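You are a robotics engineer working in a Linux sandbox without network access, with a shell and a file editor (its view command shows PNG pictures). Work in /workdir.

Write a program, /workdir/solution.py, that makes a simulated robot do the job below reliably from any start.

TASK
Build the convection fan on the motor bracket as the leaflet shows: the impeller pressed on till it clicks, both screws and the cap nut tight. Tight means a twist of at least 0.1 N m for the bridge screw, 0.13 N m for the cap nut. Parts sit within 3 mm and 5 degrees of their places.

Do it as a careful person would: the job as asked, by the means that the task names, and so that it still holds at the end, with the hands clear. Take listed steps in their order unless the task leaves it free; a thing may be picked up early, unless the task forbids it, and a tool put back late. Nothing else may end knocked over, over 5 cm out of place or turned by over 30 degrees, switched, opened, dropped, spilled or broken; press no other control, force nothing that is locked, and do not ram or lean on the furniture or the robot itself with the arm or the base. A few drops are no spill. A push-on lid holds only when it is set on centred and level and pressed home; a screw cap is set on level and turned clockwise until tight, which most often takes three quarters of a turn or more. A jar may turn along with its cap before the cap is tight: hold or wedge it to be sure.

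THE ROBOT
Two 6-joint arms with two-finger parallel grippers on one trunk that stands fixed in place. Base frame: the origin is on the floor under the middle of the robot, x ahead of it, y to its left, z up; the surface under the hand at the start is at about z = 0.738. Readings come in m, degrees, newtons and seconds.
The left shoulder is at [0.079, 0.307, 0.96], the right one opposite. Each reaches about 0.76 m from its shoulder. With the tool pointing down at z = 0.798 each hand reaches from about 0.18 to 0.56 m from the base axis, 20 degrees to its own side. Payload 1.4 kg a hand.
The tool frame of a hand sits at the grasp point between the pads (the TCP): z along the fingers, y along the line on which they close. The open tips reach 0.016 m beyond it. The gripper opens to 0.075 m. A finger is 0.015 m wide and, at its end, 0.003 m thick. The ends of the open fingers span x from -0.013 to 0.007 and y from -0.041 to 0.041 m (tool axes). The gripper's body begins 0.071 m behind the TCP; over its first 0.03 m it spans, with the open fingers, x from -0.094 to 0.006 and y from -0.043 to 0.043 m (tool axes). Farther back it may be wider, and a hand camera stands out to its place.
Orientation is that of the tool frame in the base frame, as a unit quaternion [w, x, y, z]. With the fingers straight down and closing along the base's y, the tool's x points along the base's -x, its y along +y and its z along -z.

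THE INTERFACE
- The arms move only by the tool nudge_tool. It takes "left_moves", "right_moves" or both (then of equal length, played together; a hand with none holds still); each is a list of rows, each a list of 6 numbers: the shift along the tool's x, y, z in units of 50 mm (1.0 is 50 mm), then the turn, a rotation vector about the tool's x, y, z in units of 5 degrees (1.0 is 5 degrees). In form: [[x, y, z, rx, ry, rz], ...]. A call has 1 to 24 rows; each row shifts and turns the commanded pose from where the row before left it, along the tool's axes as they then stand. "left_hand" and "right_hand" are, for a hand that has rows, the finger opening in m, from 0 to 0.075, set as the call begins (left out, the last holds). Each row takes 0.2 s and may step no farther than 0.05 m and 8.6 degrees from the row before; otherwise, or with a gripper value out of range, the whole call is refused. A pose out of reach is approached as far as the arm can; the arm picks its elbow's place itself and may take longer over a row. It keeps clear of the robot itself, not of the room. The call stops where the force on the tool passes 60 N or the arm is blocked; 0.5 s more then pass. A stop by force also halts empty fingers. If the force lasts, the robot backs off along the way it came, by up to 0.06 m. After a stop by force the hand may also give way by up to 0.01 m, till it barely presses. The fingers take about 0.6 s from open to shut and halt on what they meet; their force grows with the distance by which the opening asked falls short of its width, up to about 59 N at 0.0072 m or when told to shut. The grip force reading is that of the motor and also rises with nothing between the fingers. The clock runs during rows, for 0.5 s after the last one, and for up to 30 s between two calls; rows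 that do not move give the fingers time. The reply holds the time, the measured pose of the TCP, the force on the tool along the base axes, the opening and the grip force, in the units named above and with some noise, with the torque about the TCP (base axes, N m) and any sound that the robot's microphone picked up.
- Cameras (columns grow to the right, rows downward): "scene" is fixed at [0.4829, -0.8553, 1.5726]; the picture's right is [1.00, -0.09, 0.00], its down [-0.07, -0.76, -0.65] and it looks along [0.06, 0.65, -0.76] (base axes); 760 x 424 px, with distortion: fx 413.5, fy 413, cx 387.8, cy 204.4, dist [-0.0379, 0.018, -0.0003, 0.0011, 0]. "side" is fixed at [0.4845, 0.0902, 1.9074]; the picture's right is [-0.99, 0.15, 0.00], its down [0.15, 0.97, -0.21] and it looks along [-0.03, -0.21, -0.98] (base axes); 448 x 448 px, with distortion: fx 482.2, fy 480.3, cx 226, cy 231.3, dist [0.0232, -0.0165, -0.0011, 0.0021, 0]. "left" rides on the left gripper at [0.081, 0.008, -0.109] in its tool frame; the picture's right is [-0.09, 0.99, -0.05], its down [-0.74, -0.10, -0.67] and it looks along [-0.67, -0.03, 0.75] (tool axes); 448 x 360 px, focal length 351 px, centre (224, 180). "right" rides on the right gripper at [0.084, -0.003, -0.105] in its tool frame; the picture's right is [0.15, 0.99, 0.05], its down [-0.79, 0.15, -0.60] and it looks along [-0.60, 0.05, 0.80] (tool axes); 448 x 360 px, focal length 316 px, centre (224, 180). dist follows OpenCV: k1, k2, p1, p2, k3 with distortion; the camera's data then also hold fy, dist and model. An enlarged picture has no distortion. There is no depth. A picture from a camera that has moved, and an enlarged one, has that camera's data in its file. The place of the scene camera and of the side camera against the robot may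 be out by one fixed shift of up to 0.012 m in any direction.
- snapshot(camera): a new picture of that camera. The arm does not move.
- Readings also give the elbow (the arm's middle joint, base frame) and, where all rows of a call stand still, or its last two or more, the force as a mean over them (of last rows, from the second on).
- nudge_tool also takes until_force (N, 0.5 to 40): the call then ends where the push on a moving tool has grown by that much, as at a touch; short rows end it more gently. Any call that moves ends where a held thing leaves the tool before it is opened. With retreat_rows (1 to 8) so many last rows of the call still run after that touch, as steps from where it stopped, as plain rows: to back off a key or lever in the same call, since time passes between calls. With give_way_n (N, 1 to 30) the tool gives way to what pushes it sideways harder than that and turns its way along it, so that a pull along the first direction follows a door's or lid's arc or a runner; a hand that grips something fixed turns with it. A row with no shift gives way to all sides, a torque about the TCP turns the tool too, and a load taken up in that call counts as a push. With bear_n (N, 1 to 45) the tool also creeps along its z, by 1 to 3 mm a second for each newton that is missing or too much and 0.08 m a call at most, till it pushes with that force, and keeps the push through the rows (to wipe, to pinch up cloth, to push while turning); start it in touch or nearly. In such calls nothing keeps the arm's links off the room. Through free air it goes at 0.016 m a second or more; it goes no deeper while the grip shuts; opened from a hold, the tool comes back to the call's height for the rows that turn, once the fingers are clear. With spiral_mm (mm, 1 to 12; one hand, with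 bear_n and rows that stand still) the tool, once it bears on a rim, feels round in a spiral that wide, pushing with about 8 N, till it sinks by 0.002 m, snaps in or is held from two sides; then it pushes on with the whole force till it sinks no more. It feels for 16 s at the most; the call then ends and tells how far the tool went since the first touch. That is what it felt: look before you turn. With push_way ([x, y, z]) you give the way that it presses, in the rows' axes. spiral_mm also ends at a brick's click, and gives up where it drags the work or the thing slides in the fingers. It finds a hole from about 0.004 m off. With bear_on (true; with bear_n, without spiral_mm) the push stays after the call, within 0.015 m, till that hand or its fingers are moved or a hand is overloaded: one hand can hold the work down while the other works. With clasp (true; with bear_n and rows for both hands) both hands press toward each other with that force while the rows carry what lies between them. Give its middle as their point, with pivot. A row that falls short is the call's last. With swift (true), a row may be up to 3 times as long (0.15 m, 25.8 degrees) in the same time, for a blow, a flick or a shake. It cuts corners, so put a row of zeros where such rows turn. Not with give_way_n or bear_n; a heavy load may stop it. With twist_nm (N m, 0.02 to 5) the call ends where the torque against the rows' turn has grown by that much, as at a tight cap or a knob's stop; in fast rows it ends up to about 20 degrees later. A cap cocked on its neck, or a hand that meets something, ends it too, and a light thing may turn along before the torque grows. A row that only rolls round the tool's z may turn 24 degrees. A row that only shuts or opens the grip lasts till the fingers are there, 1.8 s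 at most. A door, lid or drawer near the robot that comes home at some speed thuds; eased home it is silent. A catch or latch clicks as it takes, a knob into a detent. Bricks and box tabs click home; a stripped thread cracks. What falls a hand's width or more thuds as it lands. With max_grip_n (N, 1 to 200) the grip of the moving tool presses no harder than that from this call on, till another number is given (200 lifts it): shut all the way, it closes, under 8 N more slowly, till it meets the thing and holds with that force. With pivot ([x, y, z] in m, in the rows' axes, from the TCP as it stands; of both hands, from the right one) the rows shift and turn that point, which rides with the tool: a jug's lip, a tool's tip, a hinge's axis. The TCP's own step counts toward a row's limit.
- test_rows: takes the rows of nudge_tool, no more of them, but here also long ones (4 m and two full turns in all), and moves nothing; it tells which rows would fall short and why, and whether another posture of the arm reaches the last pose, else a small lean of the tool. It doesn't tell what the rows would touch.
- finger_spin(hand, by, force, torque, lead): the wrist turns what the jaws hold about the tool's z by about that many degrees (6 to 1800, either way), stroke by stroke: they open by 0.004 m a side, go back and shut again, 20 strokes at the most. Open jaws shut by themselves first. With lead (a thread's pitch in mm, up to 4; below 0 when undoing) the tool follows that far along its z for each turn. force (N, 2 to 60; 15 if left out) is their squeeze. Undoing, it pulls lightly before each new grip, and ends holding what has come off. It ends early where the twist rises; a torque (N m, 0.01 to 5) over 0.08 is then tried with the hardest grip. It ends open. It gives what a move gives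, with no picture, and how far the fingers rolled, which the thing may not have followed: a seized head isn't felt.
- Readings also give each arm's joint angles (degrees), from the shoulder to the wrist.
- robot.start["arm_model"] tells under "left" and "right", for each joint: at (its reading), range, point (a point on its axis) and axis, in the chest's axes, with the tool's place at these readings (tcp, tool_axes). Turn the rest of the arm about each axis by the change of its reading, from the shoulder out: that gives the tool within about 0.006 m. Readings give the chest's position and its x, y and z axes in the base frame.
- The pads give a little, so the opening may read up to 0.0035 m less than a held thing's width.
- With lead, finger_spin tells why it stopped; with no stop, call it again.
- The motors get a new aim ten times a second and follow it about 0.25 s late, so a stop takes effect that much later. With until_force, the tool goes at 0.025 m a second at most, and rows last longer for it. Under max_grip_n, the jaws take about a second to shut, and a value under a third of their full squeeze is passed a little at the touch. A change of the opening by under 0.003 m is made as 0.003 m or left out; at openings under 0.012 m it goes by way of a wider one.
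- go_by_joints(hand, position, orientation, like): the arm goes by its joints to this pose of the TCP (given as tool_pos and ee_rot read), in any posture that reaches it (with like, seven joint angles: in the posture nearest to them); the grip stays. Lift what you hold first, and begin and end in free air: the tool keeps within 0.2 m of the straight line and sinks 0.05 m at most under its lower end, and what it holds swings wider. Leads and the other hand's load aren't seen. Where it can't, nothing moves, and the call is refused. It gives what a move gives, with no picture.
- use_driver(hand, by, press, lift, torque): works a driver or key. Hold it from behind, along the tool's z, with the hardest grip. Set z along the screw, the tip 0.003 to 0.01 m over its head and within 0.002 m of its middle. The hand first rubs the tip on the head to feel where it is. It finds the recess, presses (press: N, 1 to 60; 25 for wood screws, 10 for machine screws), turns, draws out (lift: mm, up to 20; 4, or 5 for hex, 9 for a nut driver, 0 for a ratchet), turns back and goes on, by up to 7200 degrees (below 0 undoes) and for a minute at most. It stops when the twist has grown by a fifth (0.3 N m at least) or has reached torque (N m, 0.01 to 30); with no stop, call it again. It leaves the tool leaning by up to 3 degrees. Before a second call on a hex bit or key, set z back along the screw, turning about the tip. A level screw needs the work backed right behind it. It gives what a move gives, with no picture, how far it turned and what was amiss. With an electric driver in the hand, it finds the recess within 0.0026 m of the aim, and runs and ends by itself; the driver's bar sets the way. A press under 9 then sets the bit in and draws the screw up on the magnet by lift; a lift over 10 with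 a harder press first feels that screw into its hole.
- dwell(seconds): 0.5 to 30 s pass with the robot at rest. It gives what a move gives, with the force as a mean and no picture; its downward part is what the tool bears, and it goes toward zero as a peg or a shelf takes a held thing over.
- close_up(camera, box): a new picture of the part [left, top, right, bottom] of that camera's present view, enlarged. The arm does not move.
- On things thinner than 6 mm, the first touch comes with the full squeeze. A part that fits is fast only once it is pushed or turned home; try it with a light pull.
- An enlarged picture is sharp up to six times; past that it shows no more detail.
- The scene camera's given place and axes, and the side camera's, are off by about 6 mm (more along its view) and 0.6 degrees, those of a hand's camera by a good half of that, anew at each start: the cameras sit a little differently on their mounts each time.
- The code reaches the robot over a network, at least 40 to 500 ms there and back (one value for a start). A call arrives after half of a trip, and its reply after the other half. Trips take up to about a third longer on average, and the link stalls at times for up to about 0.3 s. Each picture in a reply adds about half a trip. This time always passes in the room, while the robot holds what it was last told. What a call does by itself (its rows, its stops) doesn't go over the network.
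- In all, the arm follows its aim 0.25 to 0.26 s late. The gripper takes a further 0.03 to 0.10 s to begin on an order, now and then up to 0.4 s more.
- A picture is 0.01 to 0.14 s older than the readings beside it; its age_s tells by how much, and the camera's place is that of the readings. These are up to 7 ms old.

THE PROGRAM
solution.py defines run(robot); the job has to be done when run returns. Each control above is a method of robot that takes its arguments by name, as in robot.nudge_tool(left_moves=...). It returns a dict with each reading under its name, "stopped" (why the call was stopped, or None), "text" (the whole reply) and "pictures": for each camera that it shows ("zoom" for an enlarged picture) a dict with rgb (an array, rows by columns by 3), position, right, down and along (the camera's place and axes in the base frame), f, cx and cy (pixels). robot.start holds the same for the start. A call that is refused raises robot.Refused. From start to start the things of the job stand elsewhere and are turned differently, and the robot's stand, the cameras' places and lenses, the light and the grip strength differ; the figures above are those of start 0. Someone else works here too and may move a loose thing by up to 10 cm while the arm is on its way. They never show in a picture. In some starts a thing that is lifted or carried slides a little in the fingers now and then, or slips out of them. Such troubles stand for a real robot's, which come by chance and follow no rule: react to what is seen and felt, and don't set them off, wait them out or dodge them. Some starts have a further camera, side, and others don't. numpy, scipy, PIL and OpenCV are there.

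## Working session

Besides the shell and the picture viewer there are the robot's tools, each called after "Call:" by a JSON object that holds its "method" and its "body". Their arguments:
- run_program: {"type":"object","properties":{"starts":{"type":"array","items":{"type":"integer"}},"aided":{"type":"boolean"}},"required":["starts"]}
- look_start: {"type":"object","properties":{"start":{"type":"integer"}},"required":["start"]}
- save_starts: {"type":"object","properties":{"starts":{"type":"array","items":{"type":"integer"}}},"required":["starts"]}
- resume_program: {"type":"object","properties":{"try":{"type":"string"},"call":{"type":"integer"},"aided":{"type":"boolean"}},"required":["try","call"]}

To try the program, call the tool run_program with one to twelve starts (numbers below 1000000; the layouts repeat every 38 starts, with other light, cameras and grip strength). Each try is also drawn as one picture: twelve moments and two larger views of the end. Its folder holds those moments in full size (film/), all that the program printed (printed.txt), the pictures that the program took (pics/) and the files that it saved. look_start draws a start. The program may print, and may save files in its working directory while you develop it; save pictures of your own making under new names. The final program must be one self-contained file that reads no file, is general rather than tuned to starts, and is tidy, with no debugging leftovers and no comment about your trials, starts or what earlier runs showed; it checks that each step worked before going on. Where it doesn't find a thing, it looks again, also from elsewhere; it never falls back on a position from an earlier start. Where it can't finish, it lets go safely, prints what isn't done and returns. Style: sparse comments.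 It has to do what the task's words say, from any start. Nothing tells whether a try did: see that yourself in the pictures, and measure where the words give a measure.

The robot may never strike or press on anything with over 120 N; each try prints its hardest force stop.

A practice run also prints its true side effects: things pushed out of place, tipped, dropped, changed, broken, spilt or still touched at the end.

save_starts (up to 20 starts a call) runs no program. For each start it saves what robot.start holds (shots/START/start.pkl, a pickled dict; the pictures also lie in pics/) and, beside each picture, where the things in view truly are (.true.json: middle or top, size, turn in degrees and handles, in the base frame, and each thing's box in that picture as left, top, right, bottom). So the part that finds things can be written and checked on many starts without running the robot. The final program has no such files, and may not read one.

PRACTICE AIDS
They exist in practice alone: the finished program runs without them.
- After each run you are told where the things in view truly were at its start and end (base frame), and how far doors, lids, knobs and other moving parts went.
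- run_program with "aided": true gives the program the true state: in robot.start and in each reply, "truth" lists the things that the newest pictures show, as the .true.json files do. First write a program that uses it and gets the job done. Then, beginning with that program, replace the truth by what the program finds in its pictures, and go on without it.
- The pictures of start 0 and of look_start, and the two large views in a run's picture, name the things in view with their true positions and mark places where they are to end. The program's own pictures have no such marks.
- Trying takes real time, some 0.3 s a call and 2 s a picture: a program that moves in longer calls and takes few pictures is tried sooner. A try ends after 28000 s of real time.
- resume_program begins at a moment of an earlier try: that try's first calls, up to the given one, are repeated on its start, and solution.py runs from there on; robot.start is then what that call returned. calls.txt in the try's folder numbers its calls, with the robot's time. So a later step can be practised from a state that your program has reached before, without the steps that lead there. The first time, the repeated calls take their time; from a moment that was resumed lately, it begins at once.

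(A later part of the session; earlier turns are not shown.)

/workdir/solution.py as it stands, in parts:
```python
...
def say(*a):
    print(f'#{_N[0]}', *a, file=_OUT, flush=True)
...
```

```bash
cd /workdir && grep -E "SEARCH|FOUND|VERIFIED|TROUBLE|PICK|DRAW|drawn|DONE|real|PLAN|SET" runs/059_start214/log.txt | cut -c1-200; rm -rf src_060; cp -r src src_060; python3 strip.py && cp final.py solution.py && cp final.py final_060.py; grep -c "say(" solution.py; grep -n -E "DBG|CHECKPOINT|truth|open\(|pickle" solution.py; python3 -m pyflakes solution.py 2>&1 | head; wc -l solution.py; awk 'length>135' solution.py | wc -l; diff final_053.py solution.py
```

```text
#988 PLAN screw inf
#990 TROUBLE the screw is not where it should be [([427, 220, 804], 79.0, 0), ([683, 297, 749], 47.0, 76)]
#991 SEARCH screw [array([0.42, 0.22, 0.81])] False [([427, 220, 804], 79.0, 0), ([683, 297, 749], 47.0, 76)]
#1008 FOUND screw [343.11 159.4  747.47] 0.2 None [([427, 220, 804], 79.0, 0), ([683, 297, 749], 47.0, 76)]
#1010 PLAN screw 1.8034788901178194
#1010 PICK screw [333.87 147.96 744.09] left tilt 45.0 room 5.0 cost 1.3085206191441343 Style(x=0, z=13.8, width=11, floor=5.5, cost=0, axis=None, turn=0, lean=0) q [-9.19 22.35 56.04 -9.48 42.62 54.3
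#1013 TROUBLE the screw is not where it should be [([427, 220, 804], 79.0, 0), ([683, 297, 749], 47.0, 76)]
#1014 SEARCH screw [array([0.33, 0.16, 0.75])] False [([427, 220, 804], 79.0, 0), ([683, 297, 749], 47.0, 76)]
#1028 FOUND screw [344.38 158.71 747.11] 0.2 None [([427, 220, 804], 79.0, 0), ([683, 297, 749], 47.0, 76)]
#1031 PLAN screw inf
#1031 DRAW screw left [10. 16. 45.] 16.0 [-11.91   6.88  -8.  ] [ 34.65 -20.     0.  ] 4.260241403768324 [([427, 220, 804], 79.0, 0), ([683, 297, 749], 47.0, 76)]
#1040 drawn [ 4.95 -2.69 -1.78] [-3.8, 1.7, 4.2] [([427, 220, 805], 79.0, 0), ([683, 297, 749], 47.0, 76)]
#1050 TROUBLE the screw is not where it should be [([427, 220, 804], 79.0, 0), ([683, 297, 749], 47.0, 76)]
#1051 SEARCH screw [array([0.35, 0.15, 0.75])] False [([427, 220, 804], 79.0, 0), ([683, 297, 749], 47.0, 76)]
#1059 FOUND screw [679.3  297.22 746.95] 0.2 None [([427, 220, 804], 79.0, 0), ([683, 297, 749], 47.0, 76)]
#1061 PLAN screw inf
#1061 DRAW screw left [30. 45. 60.] 45.0 [17.12 -5.   -8.  ] [-45.  -0.   0.] 19.391712024118196 [([427, 220, 804], 79.0, 0), ([683, 297, 749], 47.0, 76)]
#1075 drawn [-26.23  -3.68   5.63] [3.3, -0.3, 0.6] [([427, 220, 804], 79.0, 0), ([642, 293, 749], 90.0, 76)]
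#1081 PLAN screw inf
#1081 DRAW screw left [50. 45. 30.] 45.0 [17.64  4.41 -8.  ] [-38.97 -22.5    0.  ] 17.36885748132994 [([427, 220, 804], 79.0, 0), ([642, 293, 749], 91.0, 76)]
#1090 drawn [-19.59 -16.49   4.96] [4.5, -1.0, -0.2] [([427, 220, 804], 79.0, 0), ([620, 265, 749], 40.0, 74)]
#1092 PLAN screw inf
#1092 PICK screw [616.68 271.39 742.56] left tilt 39.0 room 5.045734200529577 cost 2.445282741945731 Style(x=0, z=np.float64(7.7), width=np.float64(15.4), floor=0, cost=1.5, axis=2, turn=0, lean=0) q 
#1105 TROUBLE the left arm was stopped in row 7 (left hand): the held thing left the tool [([670, 210, 755], -27.0, 0), ([639, 353, 780], -77.0, 0), ([633, 352, 854], 0, 0), ([638, 353, 904], -77.0, 0
#1108 SEARCH screw [array([0.62, 0.27, 0.77])] False [([427, 220, 804], 79.0, 0), ([624, 249, 749], 102.0, 76)]
#1119 FOUND screw [624.8  248.47 746.64] 0.2 None [([427, 220, 804], 79.0, 0), ([624, 249, 749], 102.0, 76)]
#1121 PLAN screw inf
#1121 PICK screw [631.58 244.54 743.57] left tilt -25.0 room 5.0 cost 2.822587822873533 Style(x=0, z=np.float64(7.7), width=np.float64(15.4), floor=0, cost=1.5, axis=2, turn=0, lean=0) q [-15.34  77.7
#1132 SET DOWN screw [417.1   55.9  745.73] 0.24192189559966767 q [-46.42  70.64 -37.4   78.72 -17.47  70.11]
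#1143 PLAN screw 1.122225159363951
#1143 PICK screw [419.42  53.17 745.73] left tilt 45.0 room 10.000000000000002 cost 0.6067623880235401 Style(x=0, z=13.8, width=11, floor=5.5, cost=0, axis=None, turn=0, lean=0) q [-39.8   32.51  40.3
#1153 DONE picked
#1153 real 398.39469289779663 cpu 108.258000627 MB 199
undefined set()
unused set()
unused attrs set()
unused local edges {'eye'}
unused local candidates {'row'}
2772 lines; long: []
0
python3.13: No module named pyflakes
2771 solution.py
0
1568c1568
<         """Brings a free hand's camera close over a point, from a side that it has not looked from yet. Gives that arm."""
---
>         """Brings a free hand's camera close over a point, from an open side that it has not tried yet. Gives that arm."""
1569a1570
>         clutter = cKDTree(np.vstack([self.clutter, [9, 9, 9]]))
1576c1577,1578
<                     + sum(3 * np.exp(-(norm(eye - other) / 0.08) ** 2) for other in self.eyes[-4:]))
---
>                     + sum(3 * np.exp(-(norm(eye - other) / 0.08) ** 2) for other in self.eyes[-4:])
>                     + 140 * np.maximum(0.012 - clutter.query(np.linspace(point, eye, 20))[0], 0).sum())
1596a1599
>         del self.eyes[-1:]  # a side that has served may serve again
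1716,1717c1719,1723
<         def at(arm, slant, contact, shift=0.0):
<             return pose(shift + np.zeros(3)) @ poke(arm, thing.place(thing.middle) + UP * rise + contact, *slant)
---
>         def at(arm, slant, contact):
>             return poke(arm, thing.place(thing.middle) + UP * rise + contact, *slant)
> 
>         def strain(arm, slant, contact):
>             return slant[1] ** 2 / 3 + spaces[arm].cost(at(arm, slant, contact), 0, 8 * MM)
1722,1738c1728,1751
<         def stroke(way, tilt, aside):
<             gap, depth = (3 + 7 * np.tan(abs(tilt))) * MM, min((4 if headstand(thing) else 8) * MM, np.ptp(points[:, 2]) - 2 * MM)
<             return np.cross(UP, way) * aside - way * ((-offsets @ way).max() + gap) - UP * depth, way * (0.035 + gap)
< 
<         def cost(way):
<             arm, slant, contact, shift = way
<             return (40 * abs(norm((thing.place() + shift - arm.base)[:2]) - 0.38) + 30 * max(0.04 - room(shift), 0)
<                     + slant[1] ** 2 + 600 * abs(np.cross(contact, shift)[2]) / norm(shift)
<                     + sum(spaces[arm].cost(at(*way[:3], end), 0, 8 * MM) for end in (0, shift, UP * 0.03)))
<         slants = itertools.product(np.arange(-60, 61, 10) * DEG, [*TILTS, 60 * DEG], np.arange(-90, 91, 30) * DEG)
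<         stances = sorted(itertools.product(self.arms, slants),
<                          key=lambda stance: spaces[stance[0]].cost(at(*stance, 0), 0, 8 * MM) + stance[1][1] ** 2)[:50]
<         ways = [(arm, slant, *stroke(way, slant[1], aside * MM)) for way in [rot(UP * turn)[0] for turn in TURNS]
<                 if min(room(way * k * 9 * MM) for k in (1, 2, 3, 4)) >= min(room(0 * way), 4 * MM) - brush
<                 for arm, slant in stances for aside in (-5, 0, 5)]
<         best = min(ways, key=cost, default=None)
<         if best is None or cost(best) == np.inf or rise > 0.02:
---
>         def stroke(arm, slant, way, aside):
>             gap = (3 + 7 * np.tan(abs(slant[1]))) * MM
>             shift = way * (0.035 + gap)
>             reach = norm((thing.place() + shift - arm.base)[:2])
>             cost = 40 * abs(reach - 0.38) + 200 * max(reach - 0.6, 0) + 90 * max(0.04 - room(shift), 0) + 600 * abs(aside)
>             return cost, arm, slant, np.cross(UP, way) * aside - way * ((-offsets @ way).max() + gap) - UP * depth, shift
>         depth = min((4 if headstand(thing) else 8) * MM, np.ptp(points[:, 2]) - 2 * MM)
>         slants = itertools.product(np.arange(-60, 61, 10) * DEG, [*TILTS, 59 * DEG, 62 * DEG, 65 * DEG], TURNS[:13] - np.pi / 2)
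>         stances = list(itertools.product(self.arms, slants))
>         stances = [stance for contact in (0, np.array([0.02, 0, -depth]))
>                    for stance in sorted(stances, key=lambda stance: strain(*stance, contact) + stance[1][1] ** 2)[:45]]
>         ways = [way for way in [rot(UP * turn)[0] for turn in TURNS]
>                 if min(room(way * k * 9 * MM) for k in (1, 2, 3, 4)) >= min(room(0 * way), 4 * MM) - brush]
>         strokes = [stroke(*stance, way, aside * MM) for stance in stances for way in ways for aside in (-5, 0, 5)]
>         least, best = np.inf, None
>         for cost, arm, slant, contact, shift in sorted(strokes, key=lambda stroke: stroke[0]):
>             for lift in (0, 0.03):
>                 cost += strain(arm, slant, contact + UP * lift) if cost < least else 0
>             for curl in (0, 7, 14) * int(cost < least):  # far out, the hand steepens as it comes nearer
>                 last = slant - np.array([0, curl * DEG, 0])
>                 total = cost + 0.02 * curl + max(strain(arm, slant + k * (last - slant), contact + k * shift) for k in (0.5, 1))
>                 if total < least:
>                     least, best = total, (arm, slant, last, contact, shift)
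>         if best is None or rise > 0.02:
1740,1741c1753,1754
<         arm, way, shift = best[0], best[:3], best[3]
<         self.travel(arm, at(*way, UP * 0.03), SHUT)
---
>         arm, slant, last, contact, shift = best
>         self.travel(arm, at(arm, slant, contact + UP * 0.03), SHUT)
1744c1757
<             self.travel(arm, at(*way, UP * 0.03), SHUT)
---
>             self.travel(arm, at(arm, slant, contact + UP * 0.03), SHUT)
1746,1749c1759,1762
<         arm.go(at(*way, UP * 4 * MM), 5 * MM)
<         arm.trim(TIP, apply(at(*way, UP * 4 * MM), TIP), MM, tries=3)
<         arm.go(at(*way, -UP * MM), 2 * MM, free=False)
<         arm.go(at(*way, shift), 3 * MM, free=False, push=0.5)
---
>         arm.go(at(arm, slant, contact + UP * 4 * MM), 5 * MM)
>         arm.trim(TIP, apply(at(arm, slant, contact + UP * 4 * MM), TIP), MM, tries=3)
>         arm.go(at(arm, slant, contact - UP * MM), 2 * MM, free=False)
>         arm.go(at(arm, last, contact + shift), 3 * MM, free=False, push=0.5)
1818c1831
<             self.shift[2] = np.clip(self.shift[2] - 0.5 * (apply(self.arm.pose(), TIP) - self.spot)[2], -2 * MM, 2 * MM)
---
>             self.shift[2] = np.clip(self.shift[2] - 0.5 * (apply(self.arm.pose(), TIP) - self.spot)[2], -3 * MM, 2 * MM)
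2271c2284
<             T, toned = view.frame.pose() @ fit.T, colour(view, kind, fit.T, self.lax or fit.score > 0.8) > 0.55 or kind in LARGE
---
>             T, toned = view.frame.pose() @ fit.T, colour(view, kind, fit.T, self.lax or fit.score > 0.72) > 0.55 or kind in LARGE
2397,2398c2410,2412
<                     thing = self.things[-1]
<                     if any(self.look(eye, thing, least=0.38) for eye in self.vantages(None, thing.place())):
---
>                     *twins, thing = self.known(kind)
>                     apart = all(norm((thing.place(thing.middle) - twin.place(twin.middle))[:2]) > 7 * MM for twin in twins)
>                     if apart and any(self.look(eye, thing, least=0.38) for eye in self.vantages(None, thing.place())):
2423c2437,2440
<         found = (tour(self.close_views(near * 2), self.fixed_views(near, 0.16)) or self.search_ledges(kind)
---
>         self.doubts[kind] += 1
>         misled = self.doubts[kind] % 3 == 0  # what keeps being found in one place may only look like the part
>         found = (misled and tour(self.wide_views())
>                  or tour(self.close_views(near * 2), self.fixed_views(near, 0.16)) or self.search_ledges(kind)
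2548a2566,2567
>         if self.doubts[thing] > 2 and thing.parent is not self.top:
>             raise Lost(thing)
2657c2676
<                 print(f'The {seat.kind} is turned home, with a twist of {max(seat.twists[-3:]):.2f} N m.')
---
>                 print(f'The {seat.kind} is turned home, with a twist of {max(seat.twists[-8:]):.2f} N m.')
```

```bash
cd /workdir; grep -H " real " runs/05[0-9]_*/log.txt runs/049_*/log.txt | cut -c1-110; for d in runs/053_* runs/056_* runs/051_*; do echo $d $(wc -l < $d/calls.txt) $(stat -c %y $d/solution.py $d/printed.txt $d/calls.txt 2>/dev/null| cut -c9-19 | tr '\n' ' '); done; ls runs | sed 's/.*start//' | sort -n | uniq | tr '\n' ' '
```

```text
runs/050_start85/log.txt:#1243 real 4459.730379343033 cpu 160.8925495 MB 269
runs/050_start86/log.txt:#1312 real 4785.562122821808 cpu 169.127096546 MB 248
runs/050_start87/log.txt:#1272 real 5267.246812820435 cpu 205.907670506 MB 271
runs/050_start88/log.txt:#1209 real 4873.41118311882 cpu 145.339360705 MB 245
runs/050_start89/log.txt:#1350 real 4309.488435268402 cpu 323.634147899 MB 245
runs/050_start90/log.txt:#1130 real 5349.952682971954 cpu 198.286584018 MB 266
runs/050_start91/log.txt:#1131 real 5569.2162346839905 cpu 191.268392314 MB 267
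runs/050_start92/log.txt:#1348 real 5107.391515016556 cpu 164.249221455 MB 271
runs/050_start93/log.txt:#1374 real 5361.902648925781 cpu 149.63235622 MB 244
runs/050_start94/log.txt:#1485 real 5216.105099439621 cpu 194.983593908 MB 275
runs/050_start95/log.txt:#1315 real 5913.8570013046265 cpu 217.884881656 MB 271
runs/050_start96/log.txt:#1350 real 6346.67891907692 cpu 165.041009208 MB 242
runs/052_start101/log.txt:#916 real 3067.49445438385 cpu 188.471749883 MB 269
runs/052_start33/log.txt:#117 real 147.18676328659058 cpu 25.910057701 MB 251
runs/055_start104/log.txt:#927 real 2682.3695464134216 cpu 136.886503243 MB 263
runs/055_start138/log.txt:#358 real 863.471800327301 cpu 186.890458477 MB 252
runs/056_start107/log.txt:#958 real 3721.6675295829773 cpu 241.548675076 MB 264
runs/056_start138/log.txt:#1187 real 4444.936559677124 cpu 240.522050117 MB 269
runs/056_start145/log.txt:#1072 real 3544.700176000595 cpu 264.371083112 MB 266
runs/056_start176/log.txt:#1124 real 3696.0841810703278 cpu 240.757394176 MB 268
runs/056_start214/log.txt:#990 real 3011.495871067047 cpu 273.203054716 MB 264
runs/056_start96/log.txt:#942 real 3918.114214658737 cpu 191.461267128 MB 262
runs/058_start214/log.txt:#988 real 0.006497859954833984 cpu 2.17051469 MB 89
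runs/059_start214/log.txt:#1153 real 398.39469289779663 cpu 108.258000627 MB 199
runs/049_start65/log.txt:#1498 real 6104.507860422134 cpu 174.889375839 MB 242
runs/049_start67/log.txt:#1717 real 5532.9450941085815 cpu 322.522059044 MB 280
runs/049_start68/log.txt:#1425 real 5050.912736654282 cpu 165.877786114 MB 273
runs/049_start76/log.txt:#1131 real 4597.274123668671 cpu 129.798097475 MB 267
runs/049_start77/log.txt:#1328 real 4793.608171224594 cpu 164.553941607 MB 270
runs/049_start78/log.txt:#1292 real 4935.485137939453 cpu 126.832763535 MB 221
runs/049_start79/log.txt:#1301 real 5536.0453243255615 cpu 191.032667829 MB 270
runs/049_start80/log.txt:#1289 real 4922.156281709671 cpu 153.109181502 MB 270
runs/049_start81/log.txt:#885 real 2803.8540234565735 cpu 261.269239838 MB 262
runs/049_start82/log.txt:#1332 real 5208.845751047134 cpu 154.444321861 MB 244
runs/049_start83/log.txt:#1415 real 5148.122906923294 cpu 142.711703268 MB 247
runs/049_start84/log.txt:#1511 real 5152.798539400101 cpu 170.71753206 MB 275
runs/053_start103 1287 05 16:48:20 05 18:06:07 01 00:00:00
runs/053_start104 774 05 16:49:01 05 17:32:32 01 00:00:00
runs/053_start105 2050 05 16:49:04 05 18:58:38 01 00:00:00
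runs/053_start106 1340 05 16:47:40 05 17:56:32 01 00:00:00
runs/053_start107 1236 05 16:49:05 05 18:06:29 01 00:00:00
runs/053_start108 1186 05 16:48:21 05 18:02:12 01 00:00:00
runs/053_start109 1291 05 16:47:38 05 18:03:33 01 00:00:00
runs/053_start110 1204 05 16:47:37 05 18:06:23 01 00:00:00
runs/053_start111 1270 05 16:48:20 05 18:09:18 01 00:00:00
runs/053_start112 1233 05 16:49:04 05 18:12:11 01 00:00:00
runs/053_start113 1179 05 16:48:21 05 18:00:15 01 00:00:00
runs/053_start139 1202 05 16:47:35 05 18:10:47 01 00:00:00
runs/056_start107 958 05 22:01:06 05 23:03:06 01 00:00:00
runs/056_start138 1187 05 22:01:07 05 23:15:13 01 00:00:00
runs/056_start145 1072 05 22:01:40 05 23:00:41 01 00:00:00
runs/056_start176 1124 05 22:01:06 05 23:02:38 01 00:00:00
runs/056_start214 990 05 22:01:25 05 22:51:35 01 00:00:00
runs/056_start96 942 05 22:01:07 05 23:06:23 01 00:00:00
runs/051_start100 1454 05 14:09:06 05 14:09:06 01 00:00:00
runs/051_start101 1227 05 14:09:43 05 15:30:54 01 00:00:00
runs/051_start102 1285 05 14:09:05 05 14:09:05 01 00:00:00
runs/051_start32 1230 05 14:08:26 05 14:08:26 01 00:00:00
runs/051_start33 2130 05 14:08:26 05 15:22:00 01 00:00:00
runs/051_start34 1811 05 14:08:23 05 14:08:24 01 00:00:00
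runs/051_start35 1304 05 14:09:41 05 14:09:41 01 00:00:00
runs/051_start36 1275 05 14:09:44 05 14:09:45 01 00:00:00
runs/051_start37 1419 05 14:09:04 05 14:09:04 01 00:00:00
runs/051_start97 1163 05 14:09:43 05 14:09:44 01 00:00:00
runs/051_start98 1226 05 14:09:01 05 14:09:02 01 00:00:00
runs/051_start99 1584 05 14:08:26 05 14:08:26 01 00:00:00
0 1 2 3 4 5 6 7 8 9 10 11 12 13 14 15 16 17 18 19 20 21 22 23 24 25 26 27 28 29 30 31 32 33 34 35 36 37 38 39 40 41 42 43 44 45 46 47 48 49 50 51 52 53 54 55 56 57 58 59 60 61 62 63 64 65 66 67 68 69 76 77 78 79 80 81 82 83 84 85 86 87 88 89 90 91 92 93 94 95 96 97 98 99 100 101 102 103 104 105 106 107 108 109 110 111 112 113 130 138 139 142 145 176 180 214 
```

```bash
cd /workdir && md5sum solution.py final_060.py && python3 -m py_compile solution.py && tail -14 solution.py
```

```text
70d53e1faa38d79c457d12a884152e2d  solution.py
70d53e1faa38d79c457d12a884152e2d  final_060.py
        return True


def run(robot):
    builder = Builder(robot)
    try:
        builder.build()
        print('The fan is built.')
    except Exception as trouble:
        print(f'Stopped: {trouble}. Not done:', ', '.join(seat.kind for seat in builder.seats if not seat.done))
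    try:
        builder.persist(builder.finish)
    except (Trouble, robot.Refused) as trouble:
        print(f'The hands could not be taken clear: {trouble}')
```

Call:
{"method": "run_program", "body": {"starts": [115,117,119,121,123,125,127,129,131,133]}}

```text
start 115: the program ran to its end; ended at 5304 s after 2946 calls; force stops 0; side effects: none; picture: runs/060_start115/film.png
truly, at the start (base frame, m): motor bracket middle [0.436, -0.187, 0.764], turned 14.0 degrees; long spacer middle [0.51, 0.034, 0.743], turned -102.0 degrees; short spacer middle [0.263, -0.266, 0.741], turned -142.0 degrees; long spacer middle [0.563, -0.216, 0.743], turned -2.0 degrees; short spacer middle [0.306, -0.421, 0.741], turned -109.0 degrees; motor rotor middle [0.404, 0.119, 0.795], turned -72.0 degrees; motor stator middle [0.459, -0.027, 0.75], turned -132.0 degrees; thrust bush middle [0.566, 0.203, 0.74], turned -174.0 degrees; bearing bridge middle [0.311, -0.133, 0.74], turned 23.0 degrees; cooling disc middle [0.528, -0.287, 0.741], turned 175.0 degrees; shaft collar middle [0.316, -0.359, 0.741], turned -96.0 degrees; fiber washer middle [0.272, -0.324, 0.751], turned -87.0 degrees; bridge screw middle [0.417, 0.182, 0.739], turned -86.0 degrees; bridge screw middle [0.363, 0.165, 0.739], turned -164.0 degrees; fan impeller middle [0.465, -0.417, 0.744], turned -4.0 degrees; cap nut middle [0.666, 0.22, 0.744], turned 19.0 degrees
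truly, at the end (base frame, m): motor bracket middle [0.36, 0.019, 0.764], turned 47.0 degrees; long spacer middle [0.378, 0.038, 0.75], turned -69.0 degrees; short spacer middle [0.378, 0.038, 0.784], turned -146.0 degrees; long spacer middle [0.342, 0.0, 0.75], turned 35.0 degrees; short spacer middle [0.343, 0.0, 0.783], turned -30.0 degrees; motor rotor middle [0.361, 0.019, 0.802], turned -87.0 degrees; motor stator middle [0.371, 0.031, 0.772], turned 48.0 degrees; thrust bush middle [0.361, 0.019, 0.783], turned 99.0 degrees; bearing bridge middle [0.361, 0.018, 0.794], turned 47.0 degrees; cooling disc middle [0.528, -0.287, 0.741], turned 175.0 degrees; shaft collar middle [0.316, -0.359, 0.741], turned -96.0 degrees; fiber washer middle [0.272, -0.324, 0.751], turned -87.0 degrees; bridge screw middle [0.342, 0.0, 0.794], turned -96.0 degrees; fan impeller middle [0.465, -0.417, 0.744], turned -4.0 degrees; cap nut middle [0.666, 0.22, 0.744], turned 19.0 degrees; cross screwdriver middle [0.447, -0.726, 0.842], turned 90.0 degrees
Trying again: the long spacer has slid in the fingers.
Trying again: the stator is not where it should be.
The screw is turned home, with a twist of 0.52 N m.
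Trying again: the screw is not home.
Trying again: the screw is not where it should be.
Trying again: the screw cannot be taken where it lies.
Trying again: the screw cannot be taken where it lies.
Trying again: the screw is not where it should be.
Trying again: the screw is not to be found.
Trying again: the screw is not to be found.
Trying again: the screw is not to be found.
Trying again: the screw is not where it should be.
Trying again: the screw has moved.
Trying again: the screw has moved.
Trying again: the grip on the screw missed.
Trying again: the grip on the screw missed.
Trying again: the grip on the screw missed.
Trying again: the grip on the screw missed.
Trying again: the screw has moved.
Trying again: the grip on the screw missed.
Trying again: the screw has moved.
Trying again: the grip on the screw missed.
Trying again: the screw has moved.
Trying again: the grip on the screw missed.
Trying again: the grip on the screw missed.
Stopped: the grip on the screw missed. Not done: screw, disc, collar, impeller, washer, nut

start 117: the program ran to its end; ended at 2478 s after 1284 calls; force stops 0; side effects: none; picture: runs/060_start117/film.png
truly, at the start (base frame, m): motor bracket middle [0.495, -0.158, 0.765], turned 21.0 degrees; long spacer middle [0.339, -0.292, 0.744], turned -108.0 degrees; short spacer middle [0.603, 0.25, 0.742], turned -43.0 degrees; long spacer middle [0.443, -0.32, 0.744], turned 149.0 degrees; short spacer middle [0.348, -0.115, 0.742], turned -149.0 degrees; motor rotor middle [0.564, -0.338, 0.796], turned 142.0 degrees; motor stator middle [0.456, 0.006, 0.751], turned 174.0 degrees; thrust bush middle [0.471, 0.074, 0.742], turned 174.0 degrees; bearing bridge middle [0.324, -0.208, 0.741], turned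 -29.0 degrees; cooling disc middle [0.321, -0.35, 0.742], turned -53.0 degrees; shaft collar middle [0.248, -0.306, 0.742], turned 117.0 degrees; fiber washer middle [0.497, -0.311, 0.75], turned 84.0 degrees; bridge screw middle [0.292, -0.117, 0.74], turned 7.0 degrees; bridge screw middle [0.516, 0.12, 0.74], turned 34.0 degrees; fan impeller middle [0.466, -0.486, 0.745], turned -53.0 degrees; cap nut middle [0.301, -0.087, 0.745], turned 114.0 degrees
truly, at the end (base frame, m): motor bracket middle [0.428, -0.125, 0.765], turned 103.0 degrees; long spacer middle [0.434, -0.149, 0.751], turned -25.0 degrees; short spacer middle [0.422, -0.099, 0.785], turned -146.0 degrees; long spacer middle [0.423, -0.099, 0.751], turned -131.0 degrees; short spacer middle [0.434, -0.15, 0.785], turned 142.0 degrees; motor rotor middle [0.428, -0.125, 0.803], turned 155.0 degrees; motor stator middle [0.424, -0.109, 0.773], turned 103.0 degrees; thrust bush middle [0.428, -0.125, 0.785], turned 119.0 degrees; bearing bridge middle [0.428, -0.125, 0.795], turned 102.0 degrees; cooling disc middle [0.428, -0.125, 0.815], turned -25.0 degrees; shaft collar middle [0.428, -0.125, 0.827], turned 63.0 degrees; fiber washer middle [0.428, -0.125, 0.85], turned 10.0 degrees; bridge screw middle [0.422, -0.099, 0.795], turned 91.0 degrees; bridge screw middle [0.434, -0.15, 0.796], turned -157.0 degrees; fan impeller middle [0.428, -0.125, 0.843], turned -25.0 degrees; cap nut middle [0.428, -0.125, 0.86], turned 80.0 degrees
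Trying again: the rotor has slid in the fingers.
Trying again: the left arm cannot reach that far.
The screw is turned home, with a twist of 0.29 N m.
The screw is turned home, with a twist of 0.32 N m.
Trying again: the fan is not in sight.
Trying again: the nut is not where it should be.
The nut is turned home, with a twist of 0.29 N m.
The fan is built.

start 119: the program ran to its end; ended at 3815 s after 2101 calls; force stops 0; side effects: none; picture: runs/060_start119/film.png
truly, at the start (base frame, m): motor bracket middle [0.524, -0.02, 0.769], turned 173.0 degrees; long spacer middle [0.329, -0.099, 0.748], turned 17.0 degrees; short spacer middle [0.455, 0.245, 0.746], turned 118.0 degrees; long spacer middle [0.382, 0.024, 0.748], turned 166.0 degrees; short spacer middle [0.56, -0.203, 0.746], turned 73.0 degrees; motor rotor middle [0.316, 0.03, 0.8], turned -81.0 degrees; motor stator middle [0.455, 0.412, 0.755], turned -13.0 degrees; thrust bush middle [0.49, 0.216, 0.745], turned -61.0 degrees; bearing bridge middle [0.383, -0.191, 0.745], turned 10.0 degrees; cooling disc middle [0.378, -0.078, 0.746], turned -90.0 degrees; shaft collar middle [0.385, -0.151, 0.746], turned -99.0 degrees; fiber washer middle [0.367, -0.326, 0.754], turned -105.0 degrees; bridge screw middle [0.472, 0.131, 0.744], turned 100.0 degrees; bridge screw middle [0.505, 0.288, 0.744], turned 52.0 degrees; fan impeller middle [0.553, -0.325, 0.749], turned 155.0 degrees; cap nut middle [0.473, -0.167, 0.749], turned -172.0 degrees
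truly, at the end (base frame, m): motor bracket middle [0.385, 0.145, 0.769], turned -118.0 degrees; long spacer middle [0.397, 0.168, 0.755], turned 76.0 degrees; short spacer middle [0.396, 0.168, 0.788], turned 122.0 degrees; long spacer middle [0.373, 0.121, 0.755], turned 114.0 degrees; short spacer middle [0.372, 0.122, 0.789], turned 126.0 degrees; motor rotor middle [0.384, 0.145, 0.807], turned -89.0 degrees; motor stator middle [0.377, 0.131, 0.777], turned -119.0 degrees; thrust bush middle [0.384, 0.145, 0.788], turned -96.0 degrees; bearing bridge middle [0.385, 0.145, 0.799], turned 62.0 degrees; cooling disc middle [0.384, 0.145, 0.819], turned -143.0 degrees; shaft collar middle [0.384, 0.145, 0.831], turned -78.0 degrees; fiber washer middle [0.384, 0.145, 0.853], turned -67.0 degrees; bridge screw middle [0.373, 0.122, 0.799], turned 141.0 degrees; bridge screw middle [0.397, 0.168, 0.799], turned -36.0 degrees; fan impeller middle [0.384, 0.145, 0.846], turned -168.0 degrees; cap nut middle [0.384, 0.145, 0.864], turned -144.0 degrees
Trying again: the right arm cannot go on that way.
Trying again: the right arm cannot go on that way.
Trying again: the right arm cannot go on that way.
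The screw is turned home, with a twist of 0.28 N m.
Trying again: the screw is not where it should be.
Trying again: the screw is not where it should be.
Trying again: the screw has slid in the fingers.
Trying again: the right arm cannot go on that way.
Trying again: the right arm cannot go on that way.
Trying again: the right arm cannot go on that way.
The screw is turned home, with a twist of 0.21 N m.
The nut is turned home, with a twist of 0.24 N m.
The fan is built.

start 121: the program ran to its end; ended at 1953 s after 1148 calls; force stops 0; side effects: none; picture: runs/060_start121/film.png
truly, at the start (base frame, m): motor bracket middle [0.65, -0.097, 0.777], turned 68.0 degrees; long spacer middle [0.381, -0.134, 0.756], turned 178.0 degrees; short spacer middle [0.474, -0.228, 0.754], turned 140.0 degrees; long spacer middle [0.477, 0.001, 0.756], turned 55.0 degrees; short spacer middle [0.372, -0.257, 0.754], turned 16.0 degrees; motor rotor middle [0.729, 0.117, 0.807], turned 14.0 degrees; motor stator middle [0.509, 0.14, 0.762], turned 86.0 degrees; thrust bush middle [0.604, 0.038, 0.753], turned 171.0 degrees; bearing bridge middle [0.44, 0.081, 0.752], turned 106.0 degrees; cooling disc middle [0.421, -0.084, 0.754], turned -172.0 degrees; shaft collar middle [0.368, -0.098, 0.754], turned -54.0 degrees; fiber washer middle [0.557, -0.029, 0.764], turned 107.0 degrees; bridge screw middle [0.48, 0.269, 0.752], turned -173.0 degrees; bridge screw middle [0.674, 0.268, 0.752], turned 133.0 degrees; fan impeller middle [0.55, -0.403, 0.757], turned 116.0 degrees; cap nut middle [0.582, -0.267, 0.756], turned 112.0 degrees
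truly, at the end (base frame, m): motor bracket middle [0.418, -0.105, 0.777], turned 117.0 degrees; long spacer middle [0.43, -0.128, 0.763], turned 89.0 degrees; long spacer middle [0.407, -0.081, 0.763], turned 16.0 degrees; short spacer middle [0.407, -0.083, 0.796], turned -43.0 degrees; motor rotor middle [0.419, -0.105, 0.814], turned -68.0 degrees; motor stator middle [0.411, -0.091, 0.785], turned 117.0 degrees; thrust bush middle [0.419, -0.105, 0.796], turned 119.0 degrees; bearing bridge middle [0.419, -0.105, 0.807], turned 117.0 degrees; cooling disc middle [0.419, -0.105, 0.827], turned 152.0 degrees; shaft collar middle [0.419, -0.105, 0.839], turned -81.0 degrees; fiber washer middle [0.419, -0.105, 0.861], turned 11.0 degrees; bridge screw middle [0.407, -0.082, 0.807], turned 120.0 degrees; bridge screw middle [0.43, -0.128, 0.807], turned -144.0 degrees; fan impeller middle [0.419, -0.105, 0.854], turned -144.0 degrees; cap nut middle [0.419, -0.105, 0.872], turned -129.0 degrees; burnt element middle [0.342, -0.774, 0.762], turned -102.0 degrees
The screw is turned home, with a twist of 0.34 N m.
The screw is turned home, with a twist of 0.30 N m.
Trying again: the washer is pushed aside.
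The nut is turned home, with a twist of 0.27 N m.
The fan is built.

start 123: the program ran to its end; ended at 2181 s after 1211 calls; force stops 0; side effects: none; picture: runs/060_start123/film.png
truly, at the start (base frame, m): motor bracket middle [0.599, -0.032, 0.762], turned 77.0 degrees; long spacer middle [0.715, 0.171, 0.741], turned 155.0 degrees; short spacer middle [0.414, 0.15, 0.739], turned 28.0 degrees; long spacer middle [0.427, 0.06, 0.741], turned 79.0 degrees; short spacer middle [0.476, 0.036, 0.739], turned -8.0 degrees; motor rotor middle [0.483, 0.408, 0.793], turned 152.0 degrees; motor stator middle [0.515, 0.206, 0.748], turned 172.0 degrees; thrust bush middle [0.392, -0.095, 0.739], turned -72.0 degrees; bearing bridge middle [0.372, -0.209, 0.738], turned 51.0 degrees; cooling disc middle [0.442, -0.065, 0.739], turned 61.0 degrees; shaft collar middle [0.496, -0.211, 0.739], turned -88.0 degrees; fiber washer middle [0.327, -0.353, 0.748], turned -65.0 degrees; bridge screw middle [0.419, 0.34, 0.738], turned -174.0 degrees; bridge screw middle [0.474, 0.26, 0.738], turned -130.0 degrees; fan impeller middle [0.462, -0.384, 0.742], turned 154.0 degrees; cap nut middle [0.334, -0.133, 0.742], turned 61.0 degrees
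truly, at the end (base frame, m): motor bracket middle [0.414, 0.092, 0.762], turned 60.0 degrees; long spacer middle [0.428, 0.114, 0.748], turned -156.0 degrees; short spacer middle [0.402, 0.07, 0.782], turned -9.0 degrees; long spacer middle [0.401, 0.07, 0.748], turned 54.0 degrees; short spacer middle [0.428, 0.114, 0.782], turned -179.0 degrees; motor rotor middle [0.414, 0.091, 0.8], turned 81.0 degrees; motor stator middle [0.423, 0.106, 0.771], turned 60.0 degrees; thrust bush middle [0.414, 0.091, 0.782], turned -118.0 degrees; bearing bridge middle [0.414, 0.091, 0.792], turned 59.0 degrees; cooling disc middle [0.414, 0.091, 0.812], turned 35.0 degrees; shaft collar middle [0.414, 0.091, 0.824], turned -76.0 degrees; fiber washer middle [0.414, 0.091, 0.847], turned -1.0 degrees; bridge screw middle [0.427, 0.114, 0.793], turned 109.0 degrees; bridge screw middle [0.401, 0.069, 0.793], turned -68.0 degrees; fan impeller middle [0.414, 0.091, 0.84], turned -8.0 degrees; cap nut middle [0.414, 0.091, 0.858], turned 128.0 degrees
The screw is turned home, with a twist of 0.26 N m.
The screw is turned home, with a twist of 0.46 N m.
The nut is turned home, with a twist of 0.21 N m.
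The fan is built.

start 125: the program ran to its end; ended at 2719 s after 1305 calls; force stops 0; side effects: none; picture: runs/060_start125/film.png
truly, at the start (base frame, m): motor bracket middle [0.412, 0.081, 0.76], turned 3.0 degrees; long spacer middle [0.548, -0.027, 0.739], turned 114.0 degrees; short spacer middle [0.462, -0.103, 0.737], turned -9.0 degrees; long spacer middle [0.267, -0.038, 0.739], turned -106.0 degrees; short spacer middle [0.265, 0.05, 0.737], turned -55.0 degrees; motor rotor middle [0.431, 0.344, 0.791], turned -44.0 degrees; motor stator middle [0.215, 0.376, 0.746], turned -55.0 degrees; thrust bush middle [0.399, -0.158, 0.736], turned -34.0 degrees; bearing bridge middle [0.348, -0.118, 0.736], turned 32.0 degrees; cooling disc middle [0.262, 0.099, 0.737], turned -155.0 degrees; shaft collar middle [0.487, -0.328, 0.737], turned 29.0 degrees; fiber washer middle [0.278, 0.214, 0.747], turned 96.0 degrees; bridge screw middle [0.398, 0.403, 0.735], turned -159.0 degrees; bridge screw middle [0.271, 0.263, 0.735], turned -157.0 degrees; fan impeller middle [0.616, -0.218, 0.74], turned -76.0 degrees; cap nut middle [0.329, -0.05, 0.74], turned 25.0 degrees
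truly, at the end (base frame, m): motor bracket middle [0.353, 0.028, 0.76], turned 47.0 degrees; long spacer middle [0.37, 0.047, 0.746], turned 129.0 degrees; short spacer middle [0.335, 0.009, 0.78], turned 12.0 degrees; long spacer middle [0.335, 0.009, 0.746], turned -108.0 degrees; short spacer middle [0.37, 0.046, 0.78], turned -141.0 degrees; motor rotor middle [0.353, 0.027, 0.798], turned -114.0 degrees; motor stator middle [0.364, 0.039, 0.768], turned 46.0 degrees; thrust bush middle [0.353, 0.027, 0.779], turned -17.0 degrees; bearing bridge middle [0.353, 0.027, 0.79], turned 47.0 degrees; cooling disc middle [0.353, 0.027, 0.81], turned 179.0 degrees; shaft collar middle [0.353, 0.027, 0.822], turned 64.0 degrees; fiber washer middle [0.353, 0.026, 0.845], turned 85.0 degrees; bridge screw middle [0.371, 0.047, 0.79], turned -58.0 degrees; bridge screw middle [0.335, 0.008, 0.79], turned 65.0 degrees; fan impeller middle [0.353, 0.027, 0.838], turned -19.0 degrees; cap nut middle [0.353, 0.026, 0.855], turned 11.0 degrees
Trying again: the short spacer does not go on.
The screw is turned home, with a twist of 0.16 N m.
The screw is turned home, with a twist of 0.19 N m.
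The nut is turned home, with a twist of 0.26 N m.
The fan is built.

start 127: the program ran to its end; ended at 2272 s after 1248 calls; force stops 0; side effects: none; picture: runs/060_start127/film.png
truly, at the start (base frame, m): motor bracket middle [0.493, -0.016, 0.77], turned -92.0 degrees; long spacer middle [0.345, -0.047, 0.749], turned 141.0 degrees; short spacer middle [0.425, -0.155, 0.747], turned 122.0 degrees; long spacer middle [0.258, 0.256, 0.749], turned -172.0 degrees; short spacer middle [0.344, -0.391, 0.747], turned -80.0 degrees; motor rotor middle [0.587, -0.048, 0.801], turned 51.0 degrees; motor stator middle [0.312, 0.08, 0.756], turned 168.0 degrees; thrust bush middle [0.378, -0.03, 0.746], turned 136.0 degrees; bearing bridge middle [0.45, -0.209, 0.746], turned 9.0 degrees; cooling disc middle [0.378, -0.092, 0.747], turned 178.0 degrees; shaft collar middle [0.491, -0.352, 0.747], turned -1.0 degrees; fiber washer middle [0.622, -0.142, 0.756], turned -42.0 degrees; bridge screw middle [0.31, 0.178, 0.745], turned -163.0 degrees; bridge screw middle [0.444, 0.178, 0.745], turned 66.0 degrees; fan impeller middle [0.674, -0.29, 0.75], turned 150.0 degrees; cap nut middle [0.307, -0.167, 0.75], turned -135.0 degrees
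truly, at the end (base frame, m): motor bracket middle [0.329, 0.05, 0.77], turned -141.0 degrees; long spacer middle [0.349, 0.065, 0.756], turned 141.0 degrees; short spacer middle [0.308, 0.035, 0.789], turned 147.0 degrees; short spacer middle [0.349, 0.066, 0.79], turned -30.0 degrees; motor rotor middle [0.329, 0.05, 0.808], turned 70.0 degrees; motor stator middle [0.316, 0.04, 0.778], turned -141.0 degrees; thrust bush middle [0.329, 0.05, 0.789], turned 116.0 degrees; bearing bridge middle [0.329, 0.051, 0.8], turned 38.0 degrees; cooling disc middle [0.329, 0.05, 0.82], turned -170.0 degrees; shaft collar middle [0.329, 0.051, 0.832], turned 34.0 degrees; fiber washer middle [0.33, 0.05, 0.854], turned -11.0 degrees; bridge screw middle [0.349, 0.066, 0.8], turned 130.0 degrees; bridge screw middle [0.308, 0.034, 0.8], turned 114.0 degrees; fan impeller middle [0.329, 0.05, 0.847], turned 130.0 degrees; cap nut middle [0.33, 0.051, 0.865], turned 175.0 degrees; return box lid flap middle [0.35, 0.605, 0.743], turned to 0.0 degrees (shut 90.0, open 0.0)
truly, parts that move: return box lid flap turns from 90 (shut) to 0 (open) degrees: 0 at the start, 0 to 0 on the way, 0 at the end
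The screw is turned home, with a twist of 0.37 N m.
The screw is turned home, with a twist of 0.31 N m.
The nut is turned home, with a twist of 0.40 N m.
The fan is built.

start 129: the program ran to its end; ended at 2018 s after 1173 calls; force stops 0; side effects: none; picture: runs/060_start129/film.png
truly, at the start (base frame, m): motor bracket middle [0.346, -0.109, 0.766], turned 178.0 degrees; long spacer middle [0.263, -0.356, 0.745], turned -176.0 degrees; short spacer middle [0.51, -0.101, 0.743], turned -133.0 degrees; long spacer middle [0.516, 0.11, 0.745], turned 119.0 degrees; short spacer middle [0.317, 0.14, 0.743], turned -38.0 degrees; motor rotor middle [0.552, -0.17, 0.797], turned 16.0 degrees; motor stator middle [0.407, 0.014, 0.752], turned -174.0 degrees; thrust bush middle [0.293, 0.034, 0.743], turned 10.0 degrees; bearing bridge middle [0.364, 0.075, 0.742], turned -173.0 degrees; cooling disc middle [0.432, -0.215, 0.743], turned -45.0 degrees; shaft collar middle [0.518, -0.22, 0.743], turned -88.0 degrees; fiber washer middle [0.337, -0.251, 0.752], turned 82.0 degrees; bridge screw middle [0.466, -0.141, 0.741], turned -142.0 degrees; bridge screw middle [0.51, 0.145, 0.741], turned 144.0 degrees; fan impeller middle [0.475, -0.4, 0.746], turned -159.0 degrees; cap nut middle [0.388, -0.313, 0.746], turned -105.0 degrees
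truly, at the end (base frame, m): motor bracket middle [0.346, -0.094, 0.766], turned 137.0 degrees; long spacer middle [0.365, -0.111, 0.752], turned -158.0 degrees; short spacer middle [0.364, -0.111, 0.786], turned -127.0 degrees; long spacer middle [0.327, -0.075, 0.752], turned 145.0 degrees; short spacer middle [0.327, -0.075, 0.786], turned -43.0 degrees; motor rotor middle [0.346, -0.094, 0.804], turned 20.0 degrees; motor stator middle [0.334, -0.084, 0.774], turned 137.0 degrees; thrust bush middle [0.346, -0.094, 0.786], turned -20.0 degrees; bearing bridge middle [0.347, -0.094, 0.796], turned 136.0 degrees; cooling disc middle [0.347, -0.094, 0.816], turned -18.0 degrees; shaft collar middle [0.347, -0.094, 0.828], turned -94.0 degrees; fiber washer middle [0.347, -0.095, 0.851], turned 79.0 degrees; bridge screw middle [0.327, -0.076, 0.796], turned -165.0 degrees; bridge screw middle [0.365, -0.112, 0.796], turned -67.0 degrees; fan impeller middle [0.347, -0.094, 0.844], turned -140.0 degrees; cap nut middle [0.347, -0.094, 0.861], turned -95.0 degrees
Trying again: the short spacer has moved.
The screw is turned home, with a twist of 0.41 N m.
The screw is turned home, with a twist of 0.32 N m.
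The nut is turned home, with a twist of 0.22 N m.
The fan is built.

start 131: the program ran to its end; ended at 2226 s after 1295 calls; force stops 0; side effects: none; picture: runs/060_start131/film.png
truly, at the start (base frame, m): motor bracket middle [0.535, -0.09, 0.778], turned -91.0 degrees; long spacer middle [0.411, -0.079, 0.757], turned 55.0 degrees; short spacer middle [0.321, -0.242, 0.755], turned -84.0 degrees; long spacer middle [0.569, -0.266, 0.757], turned -176.0 degrees; short spacer middle [0.386, -0.239, 0.755], turned 143.0 degrees; motor rotor middle [0.515, -0.206, 0.808], turned 22.0 degrees; motor stator middle [0.468, 0.157, 0.763], turned -76.0 degrees; thrust bush middle [0.661, 0.262, 0.754], turned 127.0 degrees; bearing bridge middle [0.374, -0.181, 0.753], turned 135.0 degrees; cooling disc middle [0.355, -0.301, 0.755], turned -24.0 degrees; shaft collar middle [0.675, -0.066, 0.755], turned 120.0 degrees; fiber washer middle [0.392, -0.014, 0.764], turned -101.0 degrees; bridge screw middle [0.558, 0.069, 0.753], turned 50.0 degrees; bridge screw middle [0.645, 0.103, 0.753], turned 27.0 degrees; fan impeller middle [0.493, -0.433, 0.758], turned -7.0 degrees; cap nut middle [0.345, -0.436, 0.757], turned -6.0 degrees
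truly, at the end (base frame, m): motor bracket middle [0.42, -0.149, 0.778], turned -59.0 degrees; long spacer middle [0.406, -0.126, 0.764], turned -12.0 degrees; short spacer middle [0.406, -0.128, 0.797], turned -39.0 degrees; long spacer middle [0.433, -0.171, 0.764], turned 155.0 degrees; short spacer middle [0.432, -0.171, 0.797], turned -125.0 degrees; motor rotor middle [0.419, -0.149, 0.815], turned 26.0 degrees; motor stator middle [0.428, -0.163, 0.786], turned -59.0 degrees; thrust bush middle [0.419, -0.149, 0.797], turned 51.0 degrees; bearing bridge middle [0.419, -0.149, 0.808], turned 120.0 degrees; cooling disc middle [0.419, -0.149, 0.828], turned -19.0 degrees; shaft collar middle [0.419, -0.149, 0.84], turned 124.0 degrees; fiber washer middle [0.419, -0.149, 0.862], turned -135.0 degrees; bridge screw middle [0.406, -0.127, 0.808], turned -102.0 degrees; bridge screw middle [0.433, -0.172, 0.808], turned -126.0 degrees; fan impeller middle [0.419, -0.149, 0.855], turned 27.0 degrees; cap nut middle [0.419, -0.149, 0.873], turned 27.0 degrees
Trying again: the screw does not go in far enough.
The screw is turned home, with a twist of 0.20 N m.
The screw is turned home, with a twist of 0.46 N m.
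The nut is turned home, with a twist of 0.22 N m.
The fan is built.

start 133: the program ran to its end; ended at 7654 s after 4801 calls; force stops 1, the hardest at 111 N; side effects: none; picture: runs/060_start133/film.png
truly, at the start (base frame, m): motor bracket middle [0.462, 0.008, 0.77], turned -12.0 degrees; long spacer middle [0.28, -0.132, 0.749], turned 167.0 degrees; long spacer middle [0.368, 0.362, 0.749], turned -163.0 degrees; short spacer middle [0.54, 0.43, 0.747], turned -135.0 degrees; motor rotor middle [0.312, 0.19, 0.801], turned 17.0 degrees; motor stator middle [0.416, 0.2, 0.756], turned -177.0 degrees; thrust bush middle [0.294, 0.02, 0.747], turned -96.0 degrees; bearing bridge middle [0.307, 0.118, 0.746], turned -66.0 degrees; cooling disc middle [0.427, -0.15, 0.747], turned -95.0 degrees; shaft collar middle [0.293, -0.23, 0.747], turned -83.0 degrees; fiber washer middle [0.547, 0.113, 0.757], turned 112.0 degrees; bridge screw middle [0.425, 0.24, 0.745], turned 10.0 degrees; bridge screw middle [0.265, 0.281, 0.746], turned 74.0 degrees; fan impeller middle [0.489, -0.327, 0.75], turned 67.0 degrees; cap nut middle [0.394, -0.088, 0.75], turned 168.0 degrees; electric cross screwdriver middle [0.56, 0.328, 0.9], turned -84.0 degrees
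truly, at the end (base frame, m): motor bracket middle [0.313, -0.017, 0.77], turned -44.0 degrees; long spacer middle [0.293, 0.001, 0.756], turned 149.0 degrees; short spacer middle [0.295, 0.0, 0.79], turned 160.0 degrees; motor rotor middle [0.312, -0.017, 0.808], turned -27.0 degrees; motor stator middle [0.324, -0.028, 0.778], turned -44.0 degrees; thrust bush middle [0.313, -0.017, 0.79], turned -121.0 degrees; bearing bridge middle [0.313, -0.018, 0.8], turned -44.0 degrees; cooling disc middle [0.312, -0.017, 0.82], turned -58.0 degrees; shaft collar middle [0.312, -0.017, 0.832], turned -68.0 degrees; fiber washer middle [0.312, -0.018, 0.855], turned 73.0 degrees; bridge screw middle [0.332, -0.035, 0.801], turned 176.0 degrees; bridge screw middle [0.294, 0.001, 0.801], turned -146.0 degrees; fan impeller middle [0.312, -0.017, 0.848], turned 98.0 degrees; cap nut middle [0.312, -0.017, 0.866], turned -171.0 degrees; cross screwdriver middle [0.492, -0.648, 0.851], turned 55.0 degrees; tool block middle [0.49, -0.65, 0.776], turned -131.0 degrees
truly, parts that move: return box lid flap turns from 90 (shut) to 0 (open) degrees: 0 at the start, 0 to 0 on the way, 0 at the end; electric cross screwdriver shaft turns from 0 (shut) to 360 (open) degrees: 0 at the start, 0 to 0 on the way, 0 at the end; way bar (green end pushed in: it drives in; red: o slides from -5 (shut) to 5 (open) mm: 5 at the start, 5 to 5 on the way, 5 at the end
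Trying again: the stator is not where it should be.
Trying again: the right arm cannot go on that way.
Trying again: the right arm cannot go on that way.
Trying again: the right arm cannot go on that way.
Trying again: the fingers find nothing to turn.
Trying again: the screw is not where it should be.
Trying again: the screw has slid in the fingers.
Trying again: the screw has slid in the fingers.
The screw is turned home, with a twist of 0.29 N m.
Trying again: the screw is not to be found.
Trying again: the screw is not to be found.
Trying again: the screw is not to be found.
Trying again: the screw is not to be found.
Trying again: the screw is not to be found.
Trying again: the screw is not to be found.
Trying again: the screw is not to be found.
Trying again: the right arm was stopped in row 3 (right hand): the force on the tool passed its limit at 111 N (the readings are from after the stop).
Trying again: the screw has moved.
Trying again: the screw has moved.
Trying again: the screw cannot be taken where it lies.
Trying again: the screw cannot be taken where it lies.
Trying again: the screw is not where it should be.
Trying again: the screw is not where it should be.
Trying again: the grip on the screw missed.
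Trying again: the screw has moved.
Trying again: the screw has moved.
Trying again: the screw is not where it should be.
The screw is turned home, with a twist of 0.23 N m.
Trying again: the washer has moved.
Trying again: the right arm cannot go on that way.
The nut is turned home, with a twist of 0.31 N m.
The fan is built.
```

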